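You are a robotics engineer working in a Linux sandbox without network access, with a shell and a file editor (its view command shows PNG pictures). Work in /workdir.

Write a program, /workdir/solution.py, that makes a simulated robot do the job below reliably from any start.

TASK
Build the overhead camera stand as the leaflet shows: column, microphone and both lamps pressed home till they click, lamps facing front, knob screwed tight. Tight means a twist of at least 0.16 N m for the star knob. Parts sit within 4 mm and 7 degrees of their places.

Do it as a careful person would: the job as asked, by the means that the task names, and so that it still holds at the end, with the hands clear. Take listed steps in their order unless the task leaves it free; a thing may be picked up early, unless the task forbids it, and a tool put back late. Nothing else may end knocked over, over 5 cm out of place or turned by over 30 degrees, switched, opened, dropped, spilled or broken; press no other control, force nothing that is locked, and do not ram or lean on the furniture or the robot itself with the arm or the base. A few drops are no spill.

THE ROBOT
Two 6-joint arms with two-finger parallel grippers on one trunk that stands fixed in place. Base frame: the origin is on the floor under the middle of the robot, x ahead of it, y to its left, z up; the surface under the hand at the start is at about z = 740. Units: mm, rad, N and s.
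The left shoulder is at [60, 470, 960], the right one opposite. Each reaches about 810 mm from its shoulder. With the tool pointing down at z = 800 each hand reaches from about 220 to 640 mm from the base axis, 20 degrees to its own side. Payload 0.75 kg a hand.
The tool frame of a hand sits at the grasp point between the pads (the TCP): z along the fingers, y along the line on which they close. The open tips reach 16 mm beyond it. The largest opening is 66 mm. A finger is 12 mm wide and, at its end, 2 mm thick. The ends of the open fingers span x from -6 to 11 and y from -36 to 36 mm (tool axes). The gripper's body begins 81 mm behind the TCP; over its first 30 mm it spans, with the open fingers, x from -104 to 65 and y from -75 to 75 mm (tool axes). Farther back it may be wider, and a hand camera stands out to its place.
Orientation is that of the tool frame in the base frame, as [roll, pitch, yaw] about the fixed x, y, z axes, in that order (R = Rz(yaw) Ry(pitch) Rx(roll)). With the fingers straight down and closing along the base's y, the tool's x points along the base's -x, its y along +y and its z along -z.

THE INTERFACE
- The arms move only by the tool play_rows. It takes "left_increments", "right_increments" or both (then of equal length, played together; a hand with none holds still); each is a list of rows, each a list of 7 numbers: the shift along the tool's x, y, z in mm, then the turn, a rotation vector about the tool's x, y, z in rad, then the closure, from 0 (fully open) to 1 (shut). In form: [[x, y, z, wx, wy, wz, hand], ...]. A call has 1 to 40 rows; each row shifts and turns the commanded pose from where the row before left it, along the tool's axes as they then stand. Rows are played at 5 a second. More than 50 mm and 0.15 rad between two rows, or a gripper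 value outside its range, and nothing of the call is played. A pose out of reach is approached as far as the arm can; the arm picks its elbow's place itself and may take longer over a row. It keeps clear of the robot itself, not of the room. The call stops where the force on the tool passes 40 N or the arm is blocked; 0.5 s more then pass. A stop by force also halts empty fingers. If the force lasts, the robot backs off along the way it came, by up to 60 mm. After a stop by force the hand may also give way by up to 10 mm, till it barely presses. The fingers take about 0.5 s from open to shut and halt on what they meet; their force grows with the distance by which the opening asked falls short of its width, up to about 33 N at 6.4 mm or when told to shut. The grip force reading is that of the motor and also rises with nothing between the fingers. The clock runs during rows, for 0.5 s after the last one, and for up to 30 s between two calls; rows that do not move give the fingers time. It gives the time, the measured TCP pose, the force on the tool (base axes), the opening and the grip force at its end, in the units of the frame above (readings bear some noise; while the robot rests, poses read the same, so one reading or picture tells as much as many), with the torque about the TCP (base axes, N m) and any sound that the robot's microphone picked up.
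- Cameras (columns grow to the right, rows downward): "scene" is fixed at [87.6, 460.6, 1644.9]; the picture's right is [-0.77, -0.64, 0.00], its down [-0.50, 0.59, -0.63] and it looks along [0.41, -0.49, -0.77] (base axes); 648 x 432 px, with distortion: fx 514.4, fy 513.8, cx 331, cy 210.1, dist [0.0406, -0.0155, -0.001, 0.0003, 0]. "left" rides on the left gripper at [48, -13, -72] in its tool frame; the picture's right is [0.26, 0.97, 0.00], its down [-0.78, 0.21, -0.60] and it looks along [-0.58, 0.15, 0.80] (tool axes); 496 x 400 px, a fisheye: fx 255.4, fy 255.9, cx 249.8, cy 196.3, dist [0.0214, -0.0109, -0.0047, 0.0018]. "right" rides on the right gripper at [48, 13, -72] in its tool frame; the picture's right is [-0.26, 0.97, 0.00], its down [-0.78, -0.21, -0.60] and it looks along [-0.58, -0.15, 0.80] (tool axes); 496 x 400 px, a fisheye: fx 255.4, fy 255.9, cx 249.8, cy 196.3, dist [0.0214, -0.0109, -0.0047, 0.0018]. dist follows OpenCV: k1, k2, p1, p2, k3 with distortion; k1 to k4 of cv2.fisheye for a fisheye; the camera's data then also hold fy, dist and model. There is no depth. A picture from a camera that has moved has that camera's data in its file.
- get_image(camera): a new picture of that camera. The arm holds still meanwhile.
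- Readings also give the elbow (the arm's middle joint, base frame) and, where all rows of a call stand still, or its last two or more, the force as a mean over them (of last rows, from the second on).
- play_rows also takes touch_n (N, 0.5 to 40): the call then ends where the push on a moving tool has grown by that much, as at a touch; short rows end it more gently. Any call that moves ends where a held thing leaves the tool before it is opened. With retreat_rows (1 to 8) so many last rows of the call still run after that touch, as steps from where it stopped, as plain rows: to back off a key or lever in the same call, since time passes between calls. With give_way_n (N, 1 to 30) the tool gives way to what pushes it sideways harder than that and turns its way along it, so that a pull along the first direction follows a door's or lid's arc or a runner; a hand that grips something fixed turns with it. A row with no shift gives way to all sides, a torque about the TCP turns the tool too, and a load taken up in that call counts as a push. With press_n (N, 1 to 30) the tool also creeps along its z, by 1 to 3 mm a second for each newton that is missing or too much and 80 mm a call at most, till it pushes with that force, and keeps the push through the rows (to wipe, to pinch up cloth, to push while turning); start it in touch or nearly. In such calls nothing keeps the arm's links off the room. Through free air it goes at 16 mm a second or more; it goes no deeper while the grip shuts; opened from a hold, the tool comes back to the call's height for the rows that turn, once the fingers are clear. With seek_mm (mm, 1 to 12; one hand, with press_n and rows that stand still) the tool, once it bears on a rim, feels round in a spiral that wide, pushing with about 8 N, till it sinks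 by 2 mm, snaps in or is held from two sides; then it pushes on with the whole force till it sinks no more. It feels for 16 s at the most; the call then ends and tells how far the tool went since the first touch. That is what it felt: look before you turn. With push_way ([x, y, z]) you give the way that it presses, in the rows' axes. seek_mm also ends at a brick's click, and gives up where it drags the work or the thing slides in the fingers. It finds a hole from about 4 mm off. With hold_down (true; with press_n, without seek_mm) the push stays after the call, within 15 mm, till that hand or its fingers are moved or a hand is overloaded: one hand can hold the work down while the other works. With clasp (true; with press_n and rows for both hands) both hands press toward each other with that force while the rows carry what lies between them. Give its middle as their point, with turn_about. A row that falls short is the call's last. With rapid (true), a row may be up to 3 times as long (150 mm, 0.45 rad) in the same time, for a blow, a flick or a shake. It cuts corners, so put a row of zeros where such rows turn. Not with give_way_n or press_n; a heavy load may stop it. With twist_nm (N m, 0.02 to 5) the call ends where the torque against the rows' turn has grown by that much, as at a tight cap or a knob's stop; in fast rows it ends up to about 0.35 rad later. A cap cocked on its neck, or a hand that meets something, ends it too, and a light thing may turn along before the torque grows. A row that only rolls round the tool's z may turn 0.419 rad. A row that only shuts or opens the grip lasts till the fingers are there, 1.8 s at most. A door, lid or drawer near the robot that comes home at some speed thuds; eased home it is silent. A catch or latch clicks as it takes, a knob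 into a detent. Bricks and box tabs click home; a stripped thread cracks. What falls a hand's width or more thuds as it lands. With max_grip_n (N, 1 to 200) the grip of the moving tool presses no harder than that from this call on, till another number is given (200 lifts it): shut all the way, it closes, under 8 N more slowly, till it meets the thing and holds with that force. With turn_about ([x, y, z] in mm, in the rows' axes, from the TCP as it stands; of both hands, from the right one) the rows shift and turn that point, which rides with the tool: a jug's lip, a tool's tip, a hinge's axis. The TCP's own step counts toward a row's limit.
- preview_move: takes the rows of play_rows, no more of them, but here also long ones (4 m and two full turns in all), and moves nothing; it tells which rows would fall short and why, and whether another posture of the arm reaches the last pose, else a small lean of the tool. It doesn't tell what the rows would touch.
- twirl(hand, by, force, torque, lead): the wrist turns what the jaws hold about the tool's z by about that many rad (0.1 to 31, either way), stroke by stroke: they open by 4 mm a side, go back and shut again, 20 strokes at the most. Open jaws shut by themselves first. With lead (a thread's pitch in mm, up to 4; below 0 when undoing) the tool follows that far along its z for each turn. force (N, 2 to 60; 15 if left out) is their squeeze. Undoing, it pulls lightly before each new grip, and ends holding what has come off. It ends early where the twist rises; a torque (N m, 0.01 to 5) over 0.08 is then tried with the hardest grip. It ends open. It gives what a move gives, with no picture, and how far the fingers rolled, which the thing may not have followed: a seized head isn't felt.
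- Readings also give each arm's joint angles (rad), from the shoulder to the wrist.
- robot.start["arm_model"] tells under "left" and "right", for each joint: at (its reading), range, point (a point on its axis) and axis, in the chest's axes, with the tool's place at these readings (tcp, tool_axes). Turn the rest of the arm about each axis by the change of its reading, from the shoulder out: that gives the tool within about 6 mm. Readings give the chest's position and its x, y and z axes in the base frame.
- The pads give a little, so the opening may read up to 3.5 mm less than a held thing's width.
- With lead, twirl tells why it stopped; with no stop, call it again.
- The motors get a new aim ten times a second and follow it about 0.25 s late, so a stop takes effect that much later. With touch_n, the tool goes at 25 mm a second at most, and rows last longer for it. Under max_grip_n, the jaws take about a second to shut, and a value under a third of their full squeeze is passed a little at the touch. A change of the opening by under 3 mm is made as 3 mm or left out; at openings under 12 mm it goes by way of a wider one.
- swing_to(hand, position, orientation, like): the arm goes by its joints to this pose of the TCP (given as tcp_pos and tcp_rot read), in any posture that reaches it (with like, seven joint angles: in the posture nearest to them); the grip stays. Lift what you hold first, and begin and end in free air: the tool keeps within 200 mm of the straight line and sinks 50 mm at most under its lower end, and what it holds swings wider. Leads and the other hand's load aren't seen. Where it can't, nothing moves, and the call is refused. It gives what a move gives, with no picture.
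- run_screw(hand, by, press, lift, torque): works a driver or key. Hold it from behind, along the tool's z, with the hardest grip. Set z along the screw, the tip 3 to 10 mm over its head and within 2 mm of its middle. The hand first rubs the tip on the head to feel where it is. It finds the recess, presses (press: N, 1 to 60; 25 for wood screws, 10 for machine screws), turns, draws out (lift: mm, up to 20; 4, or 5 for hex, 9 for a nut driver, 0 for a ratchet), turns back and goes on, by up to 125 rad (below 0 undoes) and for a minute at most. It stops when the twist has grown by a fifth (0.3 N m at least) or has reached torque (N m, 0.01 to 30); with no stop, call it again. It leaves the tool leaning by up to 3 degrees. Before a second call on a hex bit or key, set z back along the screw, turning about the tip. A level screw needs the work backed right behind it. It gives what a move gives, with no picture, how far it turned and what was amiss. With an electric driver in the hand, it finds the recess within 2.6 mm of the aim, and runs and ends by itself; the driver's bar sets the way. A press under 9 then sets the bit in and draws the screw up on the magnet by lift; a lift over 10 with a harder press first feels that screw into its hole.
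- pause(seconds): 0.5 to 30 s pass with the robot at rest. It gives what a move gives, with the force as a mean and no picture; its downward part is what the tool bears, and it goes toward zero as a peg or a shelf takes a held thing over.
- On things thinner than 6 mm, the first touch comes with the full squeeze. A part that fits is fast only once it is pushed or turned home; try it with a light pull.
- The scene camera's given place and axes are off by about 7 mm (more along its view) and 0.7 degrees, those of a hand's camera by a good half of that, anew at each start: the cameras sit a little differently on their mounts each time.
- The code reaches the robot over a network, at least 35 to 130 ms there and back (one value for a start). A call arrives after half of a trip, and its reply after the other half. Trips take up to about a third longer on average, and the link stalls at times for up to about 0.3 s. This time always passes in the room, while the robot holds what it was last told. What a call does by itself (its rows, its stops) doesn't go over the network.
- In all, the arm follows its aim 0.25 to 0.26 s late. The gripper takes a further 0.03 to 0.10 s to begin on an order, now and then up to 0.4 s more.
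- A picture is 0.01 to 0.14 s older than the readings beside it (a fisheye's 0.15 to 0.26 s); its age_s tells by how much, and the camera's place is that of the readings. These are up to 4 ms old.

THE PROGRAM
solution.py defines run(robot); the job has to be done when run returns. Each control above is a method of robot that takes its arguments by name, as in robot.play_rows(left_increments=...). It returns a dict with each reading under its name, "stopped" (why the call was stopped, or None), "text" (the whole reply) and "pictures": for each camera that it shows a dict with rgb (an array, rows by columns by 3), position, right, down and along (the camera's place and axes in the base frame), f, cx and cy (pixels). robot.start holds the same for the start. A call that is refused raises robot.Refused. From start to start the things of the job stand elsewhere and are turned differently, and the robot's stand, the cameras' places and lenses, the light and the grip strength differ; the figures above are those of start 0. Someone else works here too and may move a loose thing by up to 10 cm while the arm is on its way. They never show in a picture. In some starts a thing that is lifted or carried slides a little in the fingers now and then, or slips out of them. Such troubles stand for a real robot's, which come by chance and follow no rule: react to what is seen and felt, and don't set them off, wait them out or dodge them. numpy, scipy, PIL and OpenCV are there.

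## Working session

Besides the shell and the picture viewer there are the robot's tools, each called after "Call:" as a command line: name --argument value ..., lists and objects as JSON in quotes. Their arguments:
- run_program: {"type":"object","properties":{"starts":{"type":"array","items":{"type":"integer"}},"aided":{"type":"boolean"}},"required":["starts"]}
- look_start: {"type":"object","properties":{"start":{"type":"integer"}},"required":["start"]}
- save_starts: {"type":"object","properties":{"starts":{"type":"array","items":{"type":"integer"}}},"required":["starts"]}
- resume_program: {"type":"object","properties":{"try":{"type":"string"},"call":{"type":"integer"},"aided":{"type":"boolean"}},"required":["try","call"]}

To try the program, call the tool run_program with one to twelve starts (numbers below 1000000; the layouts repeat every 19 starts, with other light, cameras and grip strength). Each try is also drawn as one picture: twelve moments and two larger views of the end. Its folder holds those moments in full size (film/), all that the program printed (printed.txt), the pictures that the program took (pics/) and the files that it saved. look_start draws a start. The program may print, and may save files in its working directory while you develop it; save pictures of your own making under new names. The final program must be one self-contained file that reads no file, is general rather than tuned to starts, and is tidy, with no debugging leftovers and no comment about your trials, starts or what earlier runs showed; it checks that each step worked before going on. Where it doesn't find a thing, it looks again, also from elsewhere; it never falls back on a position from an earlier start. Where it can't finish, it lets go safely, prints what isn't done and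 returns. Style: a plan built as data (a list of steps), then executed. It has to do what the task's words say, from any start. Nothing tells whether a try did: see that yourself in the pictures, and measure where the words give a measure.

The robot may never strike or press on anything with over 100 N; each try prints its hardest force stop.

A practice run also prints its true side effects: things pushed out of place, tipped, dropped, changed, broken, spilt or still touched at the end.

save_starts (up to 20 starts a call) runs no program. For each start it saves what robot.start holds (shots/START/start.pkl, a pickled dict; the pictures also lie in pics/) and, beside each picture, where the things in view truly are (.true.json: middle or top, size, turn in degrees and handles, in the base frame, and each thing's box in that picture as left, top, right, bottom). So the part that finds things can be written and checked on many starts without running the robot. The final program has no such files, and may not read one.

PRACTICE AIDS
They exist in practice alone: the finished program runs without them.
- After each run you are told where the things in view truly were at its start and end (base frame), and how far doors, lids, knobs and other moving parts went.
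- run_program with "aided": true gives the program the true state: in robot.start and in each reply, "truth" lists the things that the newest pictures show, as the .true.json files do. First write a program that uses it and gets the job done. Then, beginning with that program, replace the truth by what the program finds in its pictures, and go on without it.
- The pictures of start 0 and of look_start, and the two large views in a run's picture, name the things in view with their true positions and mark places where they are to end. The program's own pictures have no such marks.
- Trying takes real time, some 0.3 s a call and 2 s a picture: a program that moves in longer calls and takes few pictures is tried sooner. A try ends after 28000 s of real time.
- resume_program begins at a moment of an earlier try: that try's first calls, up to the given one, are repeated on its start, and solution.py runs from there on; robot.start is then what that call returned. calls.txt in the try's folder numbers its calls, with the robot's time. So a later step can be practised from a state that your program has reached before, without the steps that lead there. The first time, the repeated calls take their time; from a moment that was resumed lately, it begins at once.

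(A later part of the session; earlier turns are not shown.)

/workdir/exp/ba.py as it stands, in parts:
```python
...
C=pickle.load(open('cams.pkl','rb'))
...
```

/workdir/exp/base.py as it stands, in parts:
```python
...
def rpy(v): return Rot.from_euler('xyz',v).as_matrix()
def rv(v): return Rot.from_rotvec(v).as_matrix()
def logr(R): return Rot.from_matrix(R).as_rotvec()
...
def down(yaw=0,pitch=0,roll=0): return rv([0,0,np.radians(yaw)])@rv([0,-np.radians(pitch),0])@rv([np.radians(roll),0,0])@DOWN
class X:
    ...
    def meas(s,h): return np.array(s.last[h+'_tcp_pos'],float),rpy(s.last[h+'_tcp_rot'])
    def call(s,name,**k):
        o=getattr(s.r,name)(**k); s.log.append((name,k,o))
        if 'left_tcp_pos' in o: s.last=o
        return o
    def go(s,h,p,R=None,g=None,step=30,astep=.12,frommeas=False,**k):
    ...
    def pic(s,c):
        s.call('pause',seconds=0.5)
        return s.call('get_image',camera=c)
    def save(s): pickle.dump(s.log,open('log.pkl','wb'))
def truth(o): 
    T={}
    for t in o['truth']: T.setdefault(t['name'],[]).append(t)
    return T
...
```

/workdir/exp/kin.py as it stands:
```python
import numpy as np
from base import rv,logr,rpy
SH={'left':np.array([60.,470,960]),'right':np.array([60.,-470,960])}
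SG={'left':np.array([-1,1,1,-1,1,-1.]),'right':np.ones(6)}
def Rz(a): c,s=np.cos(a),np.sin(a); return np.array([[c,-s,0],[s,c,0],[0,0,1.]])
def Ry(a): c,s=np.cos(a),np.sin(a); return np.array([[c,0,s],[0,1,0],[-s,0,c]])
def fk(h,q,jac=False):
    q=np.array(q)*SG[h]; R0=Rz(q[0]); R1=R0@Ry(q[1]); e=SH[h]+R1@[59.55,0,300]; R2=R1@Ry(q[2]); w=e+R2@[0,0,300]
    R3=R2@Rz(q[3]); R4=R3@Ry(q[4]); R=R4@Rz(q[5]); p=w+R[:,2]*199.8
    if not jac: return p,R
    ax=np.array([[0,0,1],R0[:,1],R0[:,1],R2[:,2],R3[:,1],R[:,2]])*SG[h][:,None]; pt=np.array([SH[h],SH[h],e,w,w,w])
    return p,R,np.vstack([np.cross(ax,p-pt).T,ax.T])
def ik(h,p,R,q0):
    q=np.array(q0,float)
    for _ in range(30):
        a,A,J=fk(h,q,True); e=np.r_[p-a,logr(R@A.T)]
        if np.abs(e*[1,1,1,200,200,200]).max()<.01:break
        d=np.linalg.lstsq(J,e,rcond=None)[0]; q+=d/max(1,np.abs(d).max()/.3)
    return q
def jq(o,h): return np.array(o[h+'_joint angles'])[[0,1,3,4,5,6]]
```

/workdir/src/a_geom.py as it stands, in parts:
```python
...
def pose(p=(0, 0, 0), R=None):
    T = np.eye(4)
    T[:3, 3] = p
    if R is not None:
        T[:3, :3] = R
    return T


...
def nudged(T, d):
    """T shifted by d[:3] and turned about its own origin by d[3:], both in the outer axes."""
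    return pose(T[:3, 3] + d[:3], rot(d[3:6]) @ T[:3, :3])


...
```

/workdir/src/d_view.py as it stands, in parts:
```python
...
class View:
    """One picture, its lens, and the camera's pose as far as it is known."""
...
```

View /workdir/tmp/a.png

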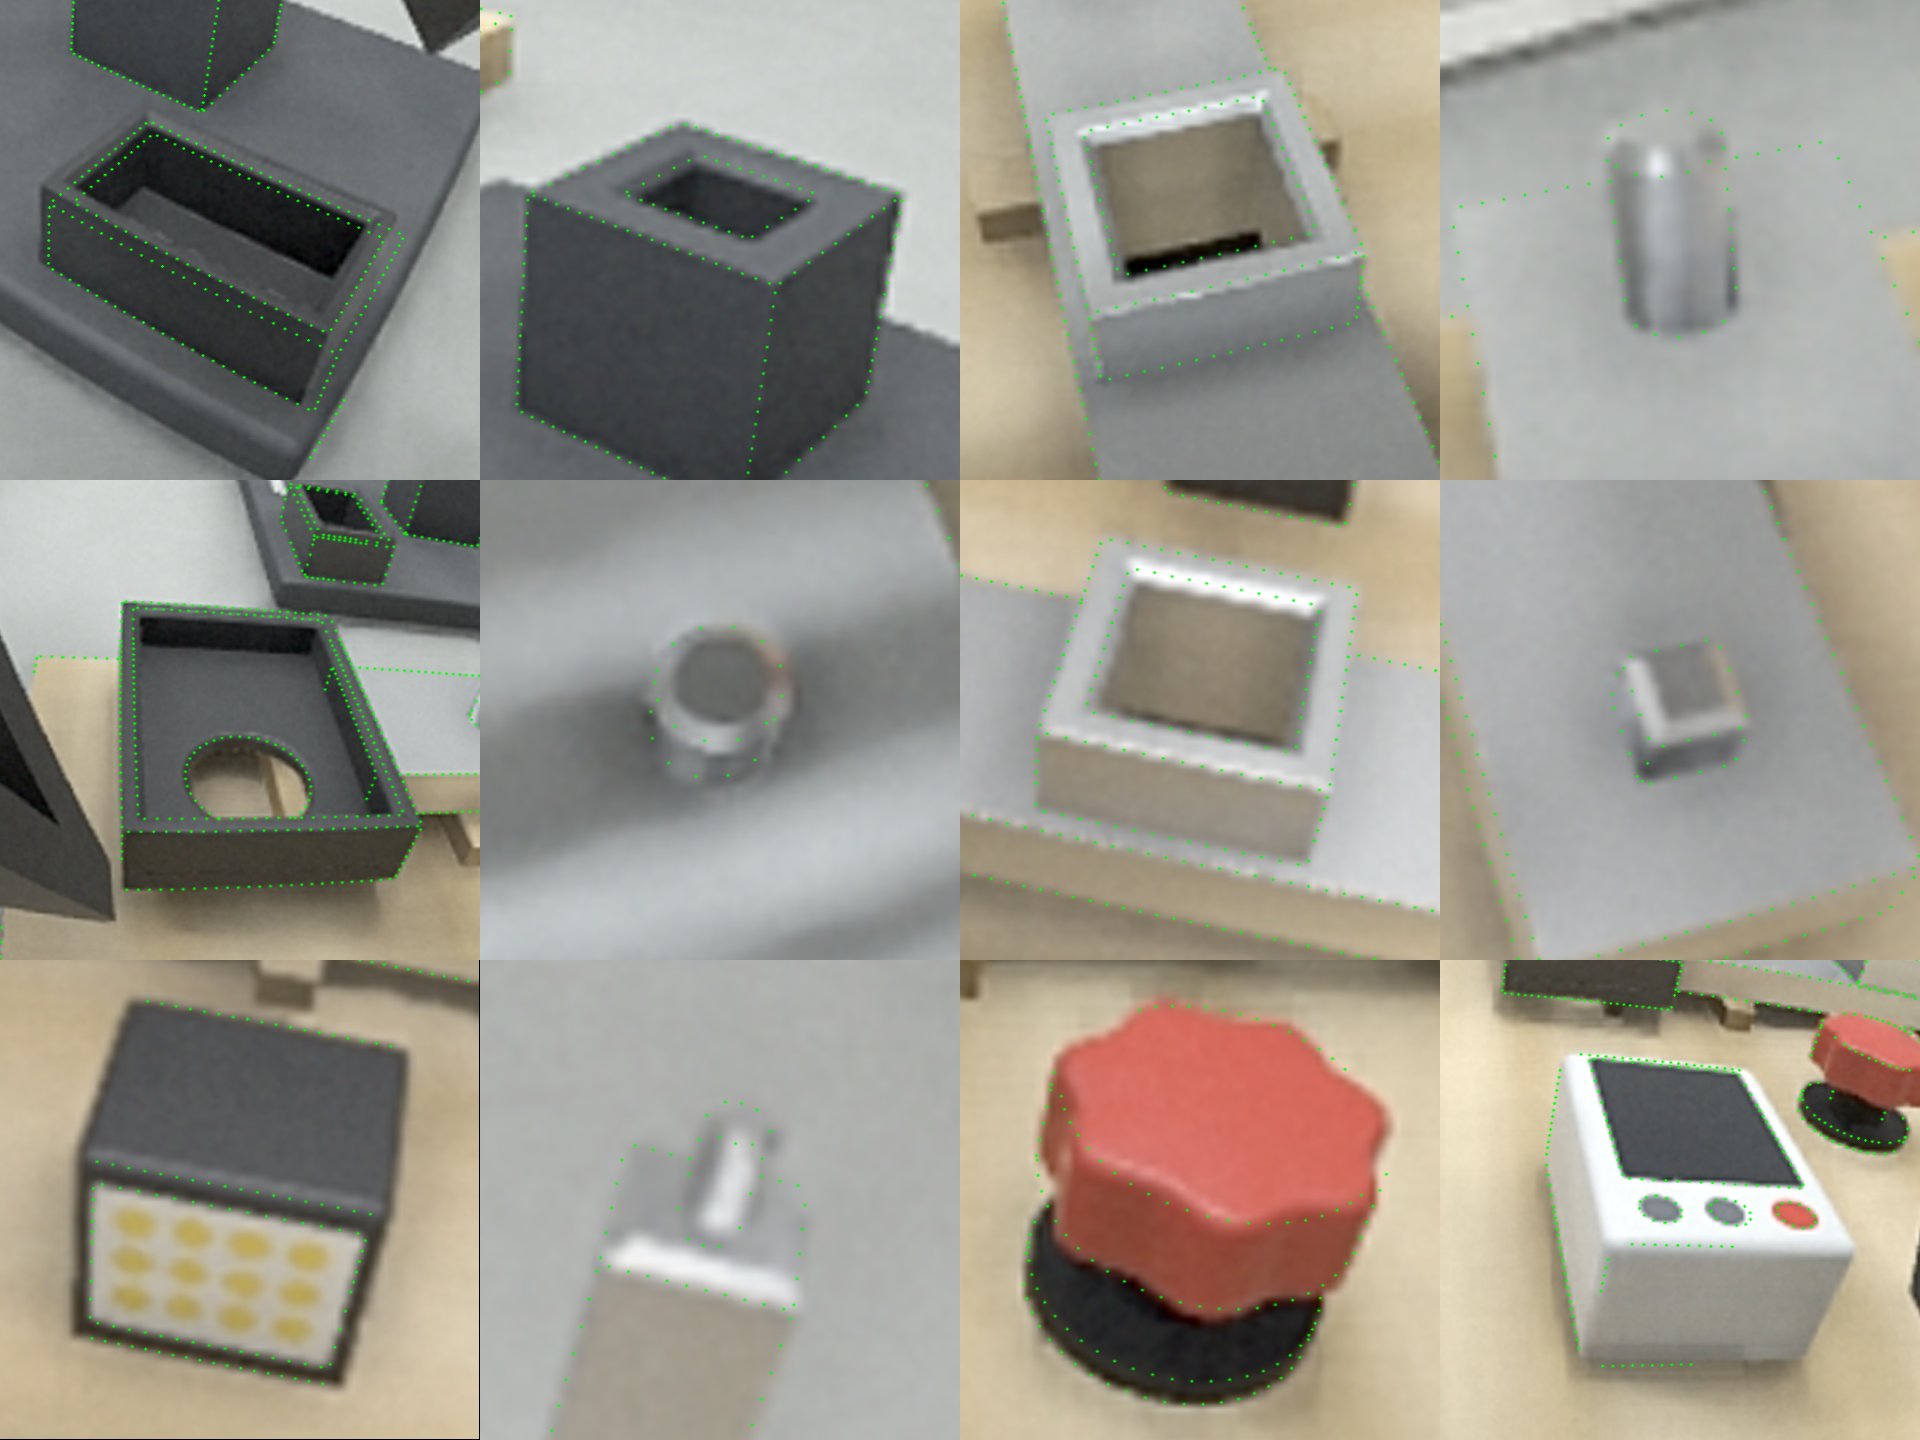

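```bash
cd /workdir/exp
cat > cal.py <<'E'
from mdl import *
from kin import fk,ik,jq,rpy,SG
from scipy.optimize import least_squares
L=pickle.load(open('/workdir/runs/004_start2/log.pkl','rb')); D2,B,C=pickle.load(open('ba.pkl','rb'))
def grav(h,q):
    p,R,J=fk(h,q,True); qq=q*SG[h]; w=p-R[:,2]*199.8
    from kin import SH,Rz,Ry
    e=SH[h]+Rz(qq[0])@Ry(qq[1])@[59.55,0,300]; ax=J[3:].T; pt=[SH[h],SH[h],e,w,w,w]
    ms=[(.8,(SH[h]+e)/2*1,1),(.8,(e+w)/2,2),(.9,w+R[:,2]*90,5)]
    return np.array([sum(m*np.cross(c-pt[j],[0,0,-9.81])@ax[j] for m,c,k in ms if k>=j) for j in range(6)])/1000
for h in('right','left'):
    ids=[i for i in C if L[i][1]['camera']==h]; Q=[];M=[]
    for i in ids:
        o=L[i-1][2]; T=pose(o[h+'_tcp_pos'],rpy(o[h+'_tcp_rot'])); Q.append(ik(h,T[:3,3],T[:3,:3],jq(o,h))); M.append(inv(T)@View(L[i][2]['pictures'][h]).T)
    M0=M[0]; G=[grav(h,q) for q in Q]; print(M0[:3,3])
    def res(x,joint=False):
        out=[]
        for i,q,g in zip(ids,Q,G):
            qt=q+x[:6]/1000+g*np.r_[0,x[12:14],x[15],x[14],0]/1000; p,R,J=fk(h,qt,True); Tt=C[i]@inv(nudged(M0,np.r_[x[6:9],x[9:12]/1000])); d=gap(Tt,pose(p,R))
            out.append(np.r_[np.linalg.solve(J,d)*1000,d[:3],np.degrees(d[3:])] if joint else d*[1,1,1,200,200,200])
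        return np.array(out) if joint else np.r_[np.ravel(out),x[6:9]/4,x[9:12]/7,x[12:]/30]
    r=least_squares(res,np.zeros(16),loss='soft_l1'); print(h,r.x.round(1))
    for i,q,g,e in zip(ids,Q,G,res(r.x,True)): print(i,'q',q[3:].round(1),'g',g[3:5].round(2),'dq',e[:6].round(0),e[6:].round(1))
E
python3 cal.py; cat > stiff.py <<'E'
import pickle
from kin import *
np.set_printoptions(precision=2,suppress=True,linewidth=180)
L=pickle.load(open('/workdir/runs/005_start0/log.pkl','rb'));h='right'
z=754
for i in range(6,13):
    o=L[i][2]; q=ik(h,np.array(o[h+'_tcp_pos']),rpy(o[h+'_tcp_rot']),jq(o,h)); J=fk(h,q,True)[2]
    if i==6: pc=np.array([380,-30,756.1]);Rc=np.diag([-1.,1,-1])
    elif i==10: pc=np.array(L[9][2][h+'_tcp_pos'])-[0,0,10];Rc=rpy(L[9][2][h+'_tcp_rot'])
    else: pc=pc-[0,0,10]
    print(i,(ik(h,pc,Rc,q)-q)*1000,J.T@np.r_[np.array(o[h+'_wrist_force'])/1000,o[h+'_ft_torque']],o[h+'_ft_torque'])
print(J[:3])
E
python3 stiff.py
```

```text
[ 49.12  12.83 -72.9 ]
right [ -1.9   3.5  -1.8   0.2  11.4 -28.   -3.1  -0.4   0.7   1.9  -4.7  -0.    0.   -1.3   0.4  -2. ]
5 q [-0.   1.3  0.9] g [0.   0.01] dq [-1.  2. -3. -1.  2. -1.] [ 0.5 -0.2 -0.2 -0.1  0.   0. ]
10 q [0.2 1.9 0.8] g [-0.16 -0.15] dq [  0.  18. -35.   1.  18.   6.] [ 0.3  0.3  0.  -0.1  0.  -0.1]
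16 q [-0.3  0.9 -0.5] g [0.15 0.12] dq [ -3.   9. -25.  15.  32. -15.] [ 0.8  0.7  1.5 -0.5  0.9 -0.2]
22 q [-0.3  1.2  2.1] g [0.19 0.11] dq [ -2.   6. -12.   4.   9.  -7.] [ 0.8  0.3  0.  -0.1  0.2  0.1]
28 q [-0.7  0.5  0.7] g [0.16 0.16] dq [ -2.  -1.  -5.  24.   5. -22.] [-0.   0.1  0.6 -0.   0.5 -0.1]
34 q [-0.2  1.1 -1.9] g [0.15 0.14] dq [ 0.  2. -4. -1.  4. -1.] [ 0.1  0.1  0.  -0.2  0.   0. ]
45 q [0.2 1.1 0.5] g [-0.1 -0.2] dq [-2. -3.  3.  0. -2. -2.] [ 0.1 -0.7  0.2  0.1 -0.1 -0. ]
51 q [-0.1  0.2 -0.9] g [0.   0.26] dq [ -4.  -0.   2.   9.  -4. -12.] [ 0.4 -0.8 -0.1  0.1 -0.1 -0. ]
57 q [-0.3  0.7  0.8] g [0.1  0.15] dq [-1. -1.  3.  1. -3. -1.] [-0.3 -0.5 -0.2  0.1 -0.   0. ]
62 q [0.1 1.5 0.5] g [-0.1  -0.21] dq [-0. -1. -0.  0.  1. -1.] [-0.   0.   0.3  0.1  0.   0.1]
74 q [-0.4  0.4  0.9] g [0.07 0.15] dq [ 0. -1.  2. -3. -1.  3.] [-0.4 -0.3 -0.1 -0.  -0.  -0. ]
79 q [0.1 1.2 0.3] g [-0.07 -0.22] dq [ 0. -2.  2. -1. -2.  1.] [-0.2 -0.1  0.1 -0.  -0.1  0. ]
85 q [ 0.3  0.4 -1.7] g [-0.06  0.2 ] dq [-2.  0.  0.  3. -1. -5.] [ 0.3 -0.5 -0.1  0.  -0.1 -0. ]
91 q [-0.2  0.4  0.5] g [0.04 0.2 ] dq [-0.  0.  2. -1. -4.  1.] [-0.1  0.  -0.3  0.  -0.1  0. ]
96 q [0.1 1.2 0.2] g [-0.04 -0.23] dq [ 2.  0. -0. -1. -1.  2.] [ 0.1  0.5 -0.1 -0.1 -0.   0. ]
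102 q [ 0.5  0.4 -2. ] g [-0.09  0.14] dq [-0.  0.  0. -1. -1.  1.] [ 0.1 -0.3 -0.1 -0.  -0.  -0. ]
108 q [-0.6  0.2  1.1] g [0.05 0.1 ] dq [-1.  0.  1. -3. -3.  1.] [ 0.  -0.1 -0.2  0.  -0.   0.1]
113 q [0.1 1.  0.2] g [-0.05 -0.22] dq [ 1. -1. -1. -1.  1.  1.] [ 0.1  0.2  0.3 -0.1 -0.   0. ]
119 q [ 0.8  0.3 -2.4] g [-0.06  0.05] dq [-2. -0. -1. -7.  2.  5.] [-0.  -0.5  0.1 -0.   0.1 -0. ]
125 q [ 0.1  0.3 -0.1] g [-0.01  0.22] dq [ 3.  0.  1. -6. -3.  7.] [ 0.2  0.4 -0.  -0.1 -0.1  0.1]
130 q [ 0.   1.1 -0. ] g [-0.   -0.23] dq [ 3. -1.  1. -1. -1.  3.] [-0.1  0.7  0.2 -0.1 -0.1  0. ]
136 q [ 0.6  0.6 -2.5] g [-0.14  0.01] dq [ 4.  0. -1. -4. -0.  8.] [ 0.3  0.8  0.  -0.   0.1 -0. ]
142 q [0.  0.6 0. ] g [-0.    0.22] dq [ 3.  0.  3. -4. -5.  7.] [-0.3  0.8 -0.6 -0.1 -0.1 -0. ]
147 q [0.  1.5 0. ] g [-0.01 -0.23] dq [ 2.  6. -9. -1.  7.  2.] [ 0.9  0.9  0.  -0.1  0.2  0. ]
153 q [ 0.4  0.8 -2.2] g [-0.17  0.09] dq [ 2.  1.  1.  3. -1. -1.] [ 0.3  1.2 -0.6  0.1 -0.   0. ]
[ 49.42 -13.24 -72.62]
left [-26.9   2.9  -0.5  62.7  19.1  40.8  -1.9   4.    0.5  -0.9  -1.5  -0.4  -0.1  -1.7  -5.8   7.1]
163 q [0.3 1.6 0.5] g [-0.21 -0.37] dq [ 1. -2.  2. -2. -2. -1.] [-0.1  0.2  0.1  0.  -0.2 -0.1]
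168 q [0.  0.9 1.8] g [-0.    0.02] dq [-1. -1. -1. -0.  1.  0.] [ 0.4  0.3  0.4 -0.  -0.   0. ]
173 q [-0.2  0.9  1.1] g [0.09 0.08] dq [-2. -4.  7.  1. -5. -4.] [-0.1  1.2  0.2 -0.1 -0.  -0.1]
178 q [0.4 1.7 0.7] g [-0.27 -0.33] dq [ 1. -3.  5. -2. -3. -1.] [-0.4  0.2  0.1  0.  -0.1 -0. ]
183 q [0.  1.1 1.9] g [-0.01  0.02] dq [-1. -1.  1.  1.  0. -2.] [-0.   0.4  0.1 -0.   0.1 -0. ]
188 q [-0.1  0.8  0.8] g [0.07 0.11] dq [ 0. -1.  3. -2. -2.  2.] [-0.1  0.3  0.  -0.  -0.1  0. ]
193 q [0.3 1.9 0.6] g [-0.22 -0.34] dq [  1.   7. -15.   0.   8.   3.] [ 0.5 -0.8  0.1  0.1  0.1 -0.1]
198 q [-0.   1.1  1.7] g [0.   0.03] dq [ 0.  2. -2.  0.  1. -0.] [ 0.2 -0.3 -0.2  0.   0.  -0. ]
203 q [-0.2  0.9  0.9] g [0.09 0.11] dq [ 0. -3.  5. -1. -4.  2.] [-0.6  0.4  0.  -0.  -0.1  0. ]
208 q [0.2 1.9 0.7] g [-0.16 -0.2 ] dq [-0.  2. -4.  3.  3. -1.] [-0.2 -0.3  0.3 -0.2  0.1 -0.1]
213 q [-0.2  1.   1.9] g [0.12 0.12] dq [ 1. -1.  2. -2. -3.  3.] [-0.2 -0.1 -0.2  0.  -0.1  0. ]
218 q [-0.4  0.8  1. ] g [0.2  0.19] dq [ 0. -0.  2. -0. -4.  0.] [-0.1 -0.2 -0.5 -0.1 -0.1 -0.1]
223 q [0.  1.8 0.7] g [-0.02 -0.  ] dq [ -1.  -9.  17.   2. -10.  -0.] [ 0.1  0.3  0.  -0.1  0.   0.1]
228 q [-0.5  1.   2.1] g [0.3  0.22] dq [-0.  2. -1.  0. -1.  1.] [ 0.3 -0.1 -0.7 -0.   0.   0.1]
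233 q [-0.4  0.9  0.9] g [0.24 0.28] dq [-3.  5. -8.  5.  6. -5.] [ 1.2 -0.1  0.5  0.1  0.2  0.1]
238 q [0.  1.5 0.5] g [-0.02 -0.  ] dq [ 3.  4. -6. -5.  5.  4.] [ 0.3 -0.7 -0.1  0.3  0.   0. ]
6 [ 0.49 -9.23 19.12  3.48 -5.66 -2.64] [ 0.05 -0.36 -0.59 -0.02 -0.36 -0.01] [-0.02, -0.02, 0.01]
7 [  0.45  10.09  16.8    2.01 -17.45  -2.02] [-0.26 -3.9  -0.45 -0.12  1.38  0.02] [-0.21, 0.09, -0.02]
8 [ -0.07  29.39  14.51   3.84 -33.29  -3.34] [ 0.28 -7.16  1.27  0.06  4.28 -0.01] [-0.28, 0.17, 0.01]
9 [ -0.97  48.32  14.37  -1.67 -46.99  -1.76] [ 0.14  0.15 -0.12  0.06 -0.23  0.04] [0.07, -0.08, -0.04]
10 [ -0.34  19.27  -3.2    1.03 -10.48  -0.77] [ 0.34 -1.92  0.54  0.13  1.34  0.  ] [-0.1, 0.1, 0.0]
11 [ -0.56  38.22  -4.62  -0.27 -26.39  -0.41] [ 0.52 -6.44  0.58  0.22  3.39 -0.01] [-0.25, 0.26, 0.01]
12 [ -0.15  58.1   -8.39  -2.26 -40.08   0.88] [  1.12 -10.56   1.18   0.49   5.73  -0.02] [-0.36, 0.47, 0.03]
[[-447.2  -119.86 -195.07 -143.07 -117.59    0.  ]
 [ 323.6  -165.2  -268.85  104.19 -161.45   -0.  ]
 [   0.   -552.   -274.25    0.63   -5.06   -0.  ]]
```

```bash
cd /workdir
cat exp/base.py <(grep -v '^from base' exp/kin.py) - > solution.py <<'E'
def run(robot):
    x=X(robot); T=truth(robot.start); h='right'; Z=[0]*6
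    try:
        x.go('left',[420,520,900],down(0,-10)); x.go(h,[400,-600,900],down(0,-10))
        for g in (0,.2,.4,.6,.8,.9,1):
            x.g['left']=x.g['right']=g
            x.call('play_rows',left_increments=[Z+[g]]*4,right_increments=[Z+[g]]*4); x.call('pause',seconds=.5)
            x.call('get_image',camera='left'); x.call('get_image',camera='right')
        x.g[h]=0
        x.go(h,[420,-120,900],down(10,10))
        q0=ik(h,*x.cmd[h],jq(x.last,h))
        for j in range(6):
            for d in (10,20,30,40,50,40,30,20,10,0,-10,-20,-30,-40,-30,-20,-10,0):
                q=q0.copy(); q[j]+=d/1000*(.5 if j==0 else 1); p,R=fk(h,q); p0,R0=x.cmd[h]
                o=x.call('play_rows',right_increments=[[*map(float,R0.T@(p-p0)),*map(float,logr(R0.T@R)),0],Z+[0],Z+[0]]); x.cmd[h]=(p,R)
                o['qc']=q; o['j']=j
        b=T['camera stand base'][0]; yaw=b['yaw']+90; c=np.array(b['centre'])+rv([0,0,np.radians(yaw)])@[20,0,0]
        R=down(yaw,30)
        for p in ([c[0]-30,c[1],850],[c[0],c[1],805],[c[0],c[1],783]):
            x.go(h,p,R); e=p-x.meas(h)[0]; x.go(h,p+e,R)
        x.pic(h)
        x.g[h]=1; x.raw(h,[Z]*5,'grip'); x.pic(h)
        for i in range(4):
            x.go(h,x.cmd[h][0]+[-30,0,0],step=5); o=x.pic(h); x.note(truth(o).get('camera stand base')[0]['centre'])
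        x.cmd[h]=x.cmd[h]; x.go(h,*x.meas(h))
        x.g[h]=0; x.raw(h,[Z]*5,'open')
        x.go(h,x.cmd[h][0]+[-30,0,100]); x.pic(h)
    finally:
        x.save()
E
```

```text
(no output)
```

Call:
run_program --starts '[2,5,15]' --aided true

```text
start 2: the program ran to its end; ended at 180 s after 167 calls; force stops 0; side effects: none; picture: runs/006_start2/film.png
truly, at the start (base frame, mm): camera stand base middle [441.0, -59.0, 766.0], turned -91.0 degrees; battery pack middle [380.0, -487.0, 777.0], turned 172.0 degrees; short spacer middle [549.0, 130.0, 769.0], turned -80.0 degrees; lamp bar middle [458.0, 185.0, 779.0], turned -80.0 degrees; long spacer middle [537.0, 199.0, 778.0], turned -80.0 degrees; camera boom middle [421.0, -240.0, 781.0], turned -90.0 degrees; counterweight middle [520.0, -481.0, 752.0], turned -69.0 degrees; small camera middle [340.0, -380.0, 766.0], turned -90.0 degrees; square column middle [525.0, 268.0, 824.0], turned -80.0 degrees; little lamp middle [371.0, 216.0, 776.0], turned -80.0 degrees; little lamp middle [387.0, 127.0, 776.0], turned -80.0 degrees; star knob middle [410.0, -320.0, 771.0], turned -90.0 degrees; microphone middle [420.0, -395.0, 781.0], turned -90.0 degrees; column parts board middle [453.0, 185.0, 753.0], turned -80.0 degrees; boom parts board middle [415.0, -320.0, 753.0], turned -90.0 degrees
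truly, at the end (base frame, mm): camera stand base middle [379.0, -82.0, 766.0], turned -90.0 degrees; battery pack middle [380.0, -487.0, 777.0], turned 172.0 degrees; short spacer middle [549.0, 130.0, 769.0], turned -80.0 degrees; lamp bar middle [458.0, 185.0, 779.0], turned -80.0 degrees; long spacer middle [537.0, 199.0, 778.0], turned -80.0 degrees; camera boom middle [421.0, -240.0, 781.0], turned -90.0 degrees; counterweight middle [520.0, -481.0, 752.0], turned -69.0 degrees; small camera middle [340.0, -380.0, 766.0], turned -90.0 degrees; square column middle [525.0, 268.0, 824.0], turned -80.0 degrees; little lamp middle [371.0, 216.0, 776.0], turned -80.0 degrees; little lamp middle [387.0, 127.0, 776.0], turned -80.0 degrees; star knob middle [410.0, -320.0, 771.0], turned -90.0 degrees; microphone middle [420.0, -395.0, 781.0], turned -90.0 degrees; blue drape middle [614.0, 514.0, 758.0], its own corners [[581.0, 527.0, 741.0], [516.0, 453.0, 759.0], [674.0, 502.0, 741.0], [634.0, 597.0, 741.0]], 28% lying open; boom parts board middle [415.0, -320.0, 753.0], turned -90.0 degrees; column parts board middle [453.0, 185.0, 753.0], turned -80.0 degrees

start 5: the program ran to its end; ended at 194 s after 167 calls; force stops 0; side effects: none; picture: runs/006_start5/film.png
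truly, at the start (base frame, mm): camera stand base middle [479.0, -48.0, 766.0], turned -92.0 degrees; battery pack middle [513.0, -431.0, 777.0], turned 66.0 degrees; short spacer middle [548.0, 164.0, 769.0], turned -91.0 degrees; lamp bar middle [469.0, 235.0, 779.0], turned -91.0 degrees; long spacer middle [549.0, 234.0, 778.0], turned -91.0 degrees; camera boom middle [421.0, -190.0, 781.0], turned -90.0 degrees; counterweight middle [507.0, -317.0, 770.0], turned -178.0 degrees; small camera middle [340.0, -330.0, 766.0], turned -90.0 degrees; square column middle [549.0, 304.0, 824.0], turned -91.0 degrees; little lamp middle [389.0, 281.0, 776.0], turned -91.0 degrees; little lamp middle [388.0, 191.0, 776.0], turned -91.0 degrees; star knob middle [410.0, -270.0, 771.0], turned -90.0 degrees; microphone middle [436.0, -331.0, 768.0], turned -73.0 degrees; boom parts board middle [415.0, -270.0, 753.0], turned -90.0 degrees; column parts board middle [464.0, 235.0, 753.0], turned -91.0 degrees; leaflet middle [735.0, -282.0, 873.0], turned -82.0 degrees
truly, at the end (base frame, mm): camera stand base middle [425.0, -62.0, 766.0], turned -93.0 degrees; battery pack middle [513.0, -431.0, 777.0], turned 66.0 degrees; short spacer middle [548.0, 164.0, 769.0], turned -91.0 degrees; lamp bar middle [469.0, 235.0, 779.0], turned -91.0 degrees; long spacer middle [549.0, 234.0, 778.0], turned -91.0 degrees; camera boom middle [421.0, -190.0, 781.0], turned -90.0 degrees; counterweight middle [507.0, -317.0, 770.0], turned -178.0 degrees; small camera middle [340.0, -330.0, 766.0], turned -90.0 degrees; square column middle [549.0, 304.0, 824.0], turned -91.0 degrees; little lamp middle [389.0, 281.0, 776.0], turned -91.0 degrees; little lamp middle [388.0,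 191.0, 776.0], turned -91.0 degrees; star knob middle [410.0, -270.0, 771.0], turned -90.0 degrees; microphone middle [439.0, -331.0, 768.0], turned 0.0 degrees; boom parts board middle [415.0, -270.0, 753.0], turned -90.0 degrees; blue drape middle [614.0, 564.0, 758.0], its own corners [[581.0, 577.0, 741.0], [516.0, 503.0, 759.0], [674.0, 552.0, 741.0], [634.0, 647.0, 741.0]], 28% lying open; column parts board middle [464.0, 235.0, 753.0], turned -91.0 degrees

start 15: the program ran to its end; ended at 195 s after 167 calls; force stops 0; side effects: none; picture: runs/006_start15/film.png
truly, at the start (base frame, mm): camera stand base middle [528.0, -15.0, 766.0], turned -97.0 degrees; battery pack middle [550.0, -340.0, 781.0], turned -90.0 degrees; short spacer middle [586.0, 185.0, 769.0], turned -86.0 degrees; lamp bar middle [501.0, 250.0, 779.0], turned -86.0 degrees; long spacer middle [581.0, 255.0, 778.0], turned -86.0 degrees; camera boom middle [471.0, -190.0, 781.0], turned -90.0 degrees; counterweight middle [445.0, -439.0, 752.0], turned -15.0 degrees; small camera middle [390.0, -330.0, 766.0], turned -90.0 degrees; square column middle [577.0, 325.0, 824.0], turned -86.0 degrees; little lamp middle [419.0, 290.0, 776.0], turned -86.0 degrees; little lamp middle [424.0, 200.0, 776.0], turned -86.0 degrees; star knob middle [460.0, -270.0, 771.0], turned -90.0 degrees; microphone middle [470.0, -345.0, 781.0], turned -90.0 degrees; boom parts board middle [465.0, -270.0, 753.0], turned -90.0 degrees; column parts board middle [496.0, 250.0, 753.0], turned -86.0 degrees
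truly, at the end (base frame, mm): camera stand base middle [485.0, -31.0, 766.0], turned -95.0 degrees; battery pack middle [550.0, -340.0, 781.0], turned -90.0 degrees; short spacer middle [586.0, 185.0, 769.0], turned -86.0 degrees; lamp bar middle [501.0, 250.0, 779.0], turned -86.0 degrees; long spacer middle [581.0, 255.0, 778.0], turned -86.0 degrees; camera boom middle [471.0, -190.0, 781.0], turned -90.0 degrees; counterweight middle [445.0, -439.0, 752.0], turned -15.0 degrees; small camera middle [390.0, -330.0, 766.0], turned -90.0 degrees; square column middle [577.0, 325.0, 824.0], turned -86.0 degrees; little lamp middle [419.0, 290.0, 776.0], turned -86.0 degrees; little lamp middle [424.0, 200.0, 776.0], turned -86.0 degrees; star knob middle [460.0, -270.0, 771.0], turned -90.0 degrees; microphone middle [470.0, -345.0, 781.0], turned -90.0 degrees; boom parts board middle [465.0, -270.0, 753.0], turned -90.0 degrees; blue drape middle [665.0, 563.0, 758.0], its own corners [[631.0, 576.0, 741.0], [566.0, 503.0, 759.0], [724.0, 551.0, 741.0], [685.0, 647.0, 741.0]], 28% lying open; column parts board middle [496.0, 250.0, 753.0], turned -86.0 degrees
```

```bash
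cd /workdir; ls runs; for r in runs/00[678]*; do ls -l --time-style=full-iso $r/solution.py $r/log.pkl | cut -c30-; done; tail -12 runs/006*/notes.txt | cut -c1-170; cat > exp/fr2.py <<'E'
import pickle,glob,sys
from kin import *
np.set_printoptions(precision=2,suppress=True,linewidth=180)
for r in sorted(glob.glob('/workdir/runs/00[678]*')):
  L=pickle.load(open(r+'/log.pkl','rb'));h='right'
  for j in range(6):
    A=[];Tq=[]
    for n,k,o in L:
        if o.get('j')==j:
            q=ik(h,np.array(o[h+'_tcp_pos']),rpy(o[h+'_tcp_rot']),jq(o,h)); J=fk(h,q,True)[2]
            A.append((o['qc']-q)*1000); Tq.append(J.T@np.r_[np.array(o[h+'_mean force'])/1000,o[h+'_ft_torque']])
    A=np.array(A);Tq=np.array(Tq)
    print(j,' '.join('%.0f'%a for a in A[:,j]),'| slope',np.polyfit(A[:,j]/1000,Tq,1)[0].round(0),'tau0 %.2f'%np.polyfit(A[:,j]/1000,Tq,1)[1][j])
E
cd exp; python3 fr2.py
```

```text
002_start2
003_start0
004_start2
005_start0
006_start15
006_start2
006_start5
5465 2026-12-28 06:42:07.638912393 +0000 runs/006_start15/log.pkl
5481 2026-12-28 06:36:15.521585381 +0000 runs/006_start15/solution.py
4732 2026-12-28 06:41:47.294913307 +0000 runs/006_start2/log.pkl
5481 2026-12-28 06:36:15.691479714 +0000 runs/006_start2/solution.py
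4530 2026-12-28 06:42:06.226912457 +0000 runs/006_start5/log.pkl
5481 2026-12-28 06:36:14.478353999 +0000 runs/006_start5/solution.py
0 -1 1 1 0 3 -2 -4 -5 -5 -4 -5 -3 -4 -4 1 2 2 2 | slope [-34.   3.  32. -12.  24.  -1.] tau0 -0.08
1 7 11 13 10 10 -1 -11 -20 -29 -29 -26 -28 -25 -27 -16 -6 4 12 | slope [ -5. -17.  17.  -1.  19.  -0.] tau0 -0.01
2 3 4 6 2 6 -4 -6 -5 -10 -6 -10 -7 -7 -1 5 8 12 9 | slope [  13.  -67. -121.   -3.  -65.   -0.] tau0 0.32
3 2 -1 0 3 4 -6 -1 -3 -6 -5 -6 -7 -7 -5 -1 -2 -2 1 | slope [ -2. -27. -48.  -7. -25.  -0.] tau0 -0.01
4 -2 -3 6 5 2 -4 -7 -9 -2 -2 -1 -9 -2 -12 -2 5 8 3 | slope [ 12. -36. -90.   2. -58.   1.] tau0 0.03
5 1 1 1 7 -1 -10 -7 -4 -13 -8 -3 -4 -6 -5 -3 3 13 4 | slope [  4.  -6. -25.  -3. -14.  -3.] tau0 -0.00
0 4 3 1 1 1 -4 -2 -1 -4 -4 -6 -4 -2 -3 2 2 3 1 | slope [-26.  28.  64.  -5.  34.  -1.] tau0 -0.06
1 10 7 10 9 11 -0 -10 -20 -29 -30 -36 -33 -34 -34 -22 -12 -2 8 | slope [ -0. -18.  17.   1.  20.   0.] tau0 -0.12
2 6 1 5 1 4 -6 -9 -7 -11 -10 -11 -5 -8 -13 -1 8 8 7 | slope [  10.  -70. -130.   -3.  -70.    0.] tau0 0.08
3 5 -0 -1 4 1 -8 -5 -2 -3 -1 -0 -2 -2 -1 3 3 2 5 | slope [-17.  19.  47.  -6.  24.  -1.] tau0 -0.01
4 8 2 3 3 2 -3 -5 -11 -13 -8 -8 -10 -11 -12 0 -0 3 5 | slope [  1. -11. -23.   0. -22.   0.] tau0 0.10
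5 8 1 11 2 5 -1 -2 -10 -6 -4 -5 -1 -5 -0 1 8 4 5 | slope [ -1.   0. -10.  -2.  -6.  -2.] tau0 0.00
0 3 5 1 3 4 -1 -2 -0 -4 -4 -3 -4 -3 -2 1 1 4 5 | slope [-14.   8.  29.  -8.  15.  -2.] tau0 -0.08
1 8 11 11 8 8 -3 -13 -23 -31 -35 -36 -36 -31 -32 -21 -12 -2 8 | slope [ -4. -20.  15.  -1.  19.  -0.] tau0 -0.21
2 12 2 3 4 11 2 -8 -10 -6 -10 -9 -13 -5 -9 0 1 -4 -1 | slope [  4. -48. -94.  -6. -53.  -1.] tau0 0.11
3 6 2 3 -0 5 -1 -5 -4 -2 -1 -8 -7 -2 0 6 3 -3 4 | slope [  4. -28. -46.  -8. -18.  -4.] tau0 -0.02
4 4 5 2 2 4 -1 -1 -3 -3 -5 -11 -6 -5 -7 -4 -1 -2 -5 | slope [ 21. -40. -99.   0. -66.   1.] tau0 -0.05
5 6 2 11 11 2 1 -2 -2 -2 -9 -8 -5 -2 -14 -4 3 5 9 | slope [ -2.  -9. -17.  -5.  -3.  -1.] tau0 0.01tail: option used in invalid context -- 1
```

```bash
cd /workdir
for r in runs/006_start2 runs/006_start15; do tail -n 12 $r/notes.txt | cut -c1-190; done
cat exp/base.py <(grep -v '^from base' exp/kin.py) - > solution.py <<'E'
def run(robot):
    x=X(robot); Z=[0]*6; H=('left','right')
    try:
        x.go('left',[400,250,950],down(0,10)); x.go('right',[420,-200,930],down(10,10))
        q0={h:ik(h,*x.cmd[h],jq(x.last,h)) for h in H}
        def to(ds,tag):
            k={}
            for h in H:
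                rows=[]
                for d in ds:
                    q=q0[h]+np.array(d)/1000; p,R=fk(h,q); p0,R0=x.cmd[h]; rows.append([*map(float,R0.T@(p-p0)),*map(float,logr(R0.T@R)),0]); x.cmd[h]=(p,R)
                k[h+'_increments']=rows
            o=x.call('play_rows',**k); o['qc']={h:q0[h]+np.array(ds[-1])/1000 for h in H}; o['tag']=tag
        one=np.ones(6)
        to([one*20,one*40],'a')
        for i in range(1,25): to([one*(40+1.5*i)],'fine+')
        for i in range(3): to([one*76]*10,'wait')
        to([one*50,one*30,one*20],'a')
        for i in range(1,25): to([one*(20-1.5*i)],'fine-')
        d=-16
        for i in range(10): to([one*(d-2*k) for k in range(1,11)],'slow-'); d-=20
        for i in range(10): to([one*(d+6*k) for k in range(1,6)],'mid+'); d+=30
        for i in range(10):
            d-=2; to([one*(d+a*(-1)**k) for k,a in enumerate((12,12,9,9,6,6,3,3,0))],'dither')
    finally:
        x.save()
E
cat > exp/fr3.py <<'E'
import pickle,glob,sys
from kin import *
for r in sorted(glob.glob('/workdir/runs/007*')):
  L=pickle.load(open(r+'/log.pkl','rb'));h='right'
  for tags in (('fine+','wait'),('fine-',),('slow-','mid+','dither')):
    A=np.array([(o['qc'][h]-ik(h,np.array(o[h+'_tcp_pos']),rpy(o[h+'_tcp_rot']),jq(o,h)))*1000 for n,k,o in L if o.get('tag') in tags])
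    print(tags)
    for j in range(6): print(j,' '.join('%.0f'%a for a in A[:,j]))
E
```

```text
grip {} [461.1, -57.7, 781.0] [3.13, 0.527, 3.119] F [-0.5, -0.4, 3.1] [-0.27, -0.3, 3.47] t 162.2 None []
right to [430.2 -59.9 773.9] err [17.9 -3.6  5.8] [ 1.  -1.3 -0.9] F [19.5, 12.0, 0.3] w 39.9 30.3 None [] t 165.0
[431.0, -65.0, 766.0]
right to [400.2 -59.9 773.9] err [22.7 -9.3  3.4] [ 0.6 -1.3 -1.9] F [20.0, 6.8, 0.2] w 40.0 30.1 None [] t 167.9
[412.0, -71.0, 766.0]
right to [370.2 -59.9 773.9] err [ 27.8 -11.5   3.4] [ 0.6 -1.3 -2.6] F [19.3, 2.2, 1.7] w 40.0 30.1 None [] t 170.7
[393.0, -74.0, 766.0]
right to [340.2 -59.9 773.9] err [ 8.9 -3.7  1. ] [-0.4 -0.5 -0.7] F [0.6, 1.9, -0.5] w 0.0 23.3 stopped in row 6 (right hand): the held thing left the tool; the commanded pose is now the me
[381.0, -74.0, 766.0]
right to [349.1 -63.7 774.9] err [ 7.1 -5.7  0. ] [-0.4  0.  -0.4] F [-0.6, -3.5, -0.7] w 0.0 23.1 None [] t 176.1
open {} [353.9, -57.7, 779.9] [3.133, 0.546, 3.119] F [0.6, 9.2, -1.5] [0.75, 8.09, -1.39] t 178.0 None []
right to [319.1 -63.7 874.9] err [ 10.5  -5.7 -10.6] [-1.6 -0.3 -0.4] F [0.9, 2.3, -1.9] w 66.0 0.1 None [] t 179.4
grip {} [540.2, -19.9, 784.7] [-3.138, 0.52, 3.026] F [-6.0, -6.9, 1.9] [-4.25, -4.13, 3.24] t 175.7 None []
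right to [525.8 -16.8 772.8] err [ -1.1 -10.1  11.2] [-0.5 -1.1  0.9] F [18.9, 13.4, 0.0] w 40.6 33.4 None [] t 178.8
[515.0, -22.0, 766.0]
right to [495.8 -16.8 772.8] err [  5.3 -15.2  10.2] [-1.  -1.2  0.4] F [19.8, 10.1, 0.3] w 41.0 33.1 None [] t 181.9
[495.0, -28.0, 766.0]
right to [465.8 -16.8 772.8] err [-12.1  -6.6   0.1] [-1.   0.2  0.1] F [0.5, 0.1, 0.8] w 0.0 23.4 stopped in row 6 (right hand): the held thing left the tool; the commanded pose is now the 
[485.0, -30.0, 766.0]
right to [435.8 -16.8 772.8] err [ -3.  -10.7   0.1] [-1.3 -0.2 -0.4] F [5.6, 3.5, 3.3] w 0.0 23.1 None [] t 188.4
[485.0, -30.0, 766.0]
right to [431.8 -27.2 772.9] err [-8.1 -5.3  0.2] [-0.7 -0.2  0.1] F [3.9, 6.1, 2.9] w 0.0 22.7 None [] t 190.6
open {} [419.4, -32.2, 772.6] [-3.096, 0.529, 3.044] F [0.8, 1.7, 0.9] [1.76, 3.57, 1.0] t 192.6 None []
right to [401.8 -27.2 872.9] err [-10.5  -6.8 -11.1] [-2.   0.4  0. ] F [1.7, 3.2, -1.0] w 65.9 0.0 None [] t 194.0
```

Call:
run_program --starts '[13]'

```text
start 13: the program ran to its end; ended at 121 s after 85 calls; force stops 0; side effects: none; picture: runs/007_start13/film.png
truly, at the start (base frame, mm): camera stand base middle [467.0, 69.0, 766.0], turned -83.0 degrees; battery pack middle [453.0, -338.0, 777.0], turned -122.0 degrees; short spacer middle [525.0, 289.0, 769.0], turned -98.0 degrees; lamp bar middle [455.0, 369.0, 779.0], turned -98.0 degrees; long spacer middle [534.0, 358.0, 778.0], turned -98.0 degrees; camera boom middle [421.0, -90.0, 781.0], turned -90.0 degrees; counterweight middle [350.0, -327.0, 752.0], turned -150.0 degrees; small camera middle [340.0, -230.0, 766.0], turned -90.0 degrees; square column middle [544.0, 428.0, 824.0], turned -98.0 degrees; little lamp middle [382.0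, 424.0, 776.0], turned -98.0 degrees; little lamp middle [370.0, 335.0, 776.0], turned -98.0 degrees; star knob middle [410.0, -170.0, 771.0], turned -90.0 degrees; microphone middle [438.0, -214.0, 768.0], turned -4.0 degrees; column parts board middle [450.0, 369.0, 753.0], turned -98.0 degrees; boom parts board middle [415.0, -170.0, 753.0], turned -90.0 degrees
truly, at the end (base frame, mm): camera stand base middle [467.0, 69.0, 766.0], turned -83.0 degrees; battery pack middle [453.0, -338.0, 777.0], turned -122.0 degrees; short spacer middle [525.0, 289.0, 769.0], turned -98.0 degrees; lamp bar middle [455.0, 369.0, 779.0], turned -98.0 degrees; long spacer middle [534.0, 358.0, 778.0], turned -98.0 degrees; camera boom middle [421.0, -90.0, 781.0], turned -90.0 degrees; counterweight middle [350.0, -327.0, 752.0], turned -150.0 degrees; small camera middle [340.0, -230.0, 766.0], turned -90.0 degrees; square column middle [544.0, 428.0, 824.0], turned -98.0 degrees; little lamp middle [382.0, 424.0, 776.0], turned -98.0 degrees; little lamp middle [370.0, 335.0, 776.0], turned -98.0 degrees; star knob middle [410.0, -170.0, 771.0], turned -90.0 degrees; microphone middle [438.0, -214.0, 768.0], turned -4.0 degrees; boom parts board middle [415.0, -170.0, 753.0], turned -90.0 degrees; column parts board middle [450.0, 369.0, 753.0], turned -98.0 degrees; leaflet middle [720.0, -198.0, 873.0], turned -84.0 degrees
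```

```bash
cd /workdir/exp; python3 fr3.py
```

```text
('fine+', 'wait')
0 4 4 4 4 3 5 6 5 3 2 1 2 2 1 2 1 3 3 2 1 -1 1 3 2 1 1 1
1 15 12 14 15 16 16 15 13 14 14 14 16 15 14 16 16 15 15 12 12 13 14 11 11 11 11 11
2 6 7 4 3 0 0 2 0 0 1 -3 -3 -1 -1 -2 -1 -1 -3 -1 1 2 3 4 2 0 -1 -2
3 -5 -8 -7 -6 -4 -11 -8 -8 -6 -4 -4 -7 -7 -5 -4 -2 -8 -6 -5 -4 -2 -8 -7 -4 -5 -5 -5
4 -1 -0 3 4 5 6 6 1 2 1 2 4 3 6 8 7 9 11 8 7 6 7 1 2 1 2 3
5 9 8 7 9 8 11 11 12 9 1 1 1 2 0 2 2 4 3 4 3 2 6 8 7 6 7 7
('fine-',)
0 -2 -2 -2 -3 -1 -0 -1 -1 -1 -1 1 -1 -0 0 -0 1 1 0 0 1 0 -0 1 1
1 -21 -22 -24 -20 -21 -22 -21 -21 -22 -19 -19 -21 -23 -21 -22 -23 -22 -24 -20 -20 -21 -21 -22 -22
2 -6 -5 -3 -6 -6 -6 -5 -5 -6 -5 -9 -6 -6 -7 -8 -5 -6 -4 -6 -8 -7 -8 -6 -6
3 -11 -10 -10 -8 -12 -9 -11 -10 -10 -9 -11 -10 -11 -10 -11 -13 -13 -12 -12 -13 -15 -15 -16 -18
4 -3 -4 -6 3 1 -1 -5 -5 -5 -2 0 -4 -6 -1 -1 -4 -4 -6 1 1 -2 -4 -5 -5
5 6 3 2 -0 0 -1 4 5 5 2 4 1 0 5 2 4 3 2 6 5 6 3 5 4
('slow-', 'mid+', 'dither')
0 1 0 2 1 3 2 5 5 6 5 10 9 8 9 6 3 5 2 5 2 1 5 1 3 3 3 2 4 0 4
1 -21 -23 -21 -22 -23 -19 -22 -22 -23 -22 7 9 10 11 15 14 16 11 12 10 5 3 -0 -3 -4 -5 -7 -9 -11 -12
2 -8 -5 -16 -11 -10 -8 -6 -7 -5 -9 9 7 5 7 2 2 1 7 7 8 -0 1 5 3 1 1 1 2 5 1
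3 -14 -12 -16 -17 -19 -15 -18 -20 -23 -23 -14 -15 -13 -12 -9 -5 -7 -8 -7 -3 -5 -5 -6 -5 -6 -6 -3 -4 -4 -5
4 -3 -3 1 -6 -2 -1 -8 -7 -6 -3 -0 1 5 1 5 3 6 -1 4 0 3 1 -2 1 2 1 0 -1 0 -1
5 8 2 9 0 5 3 6 8 9 6 9 13 12 16 11 4 11 6 16 7 6 7 5 7 8 7 6 6 4 7
```

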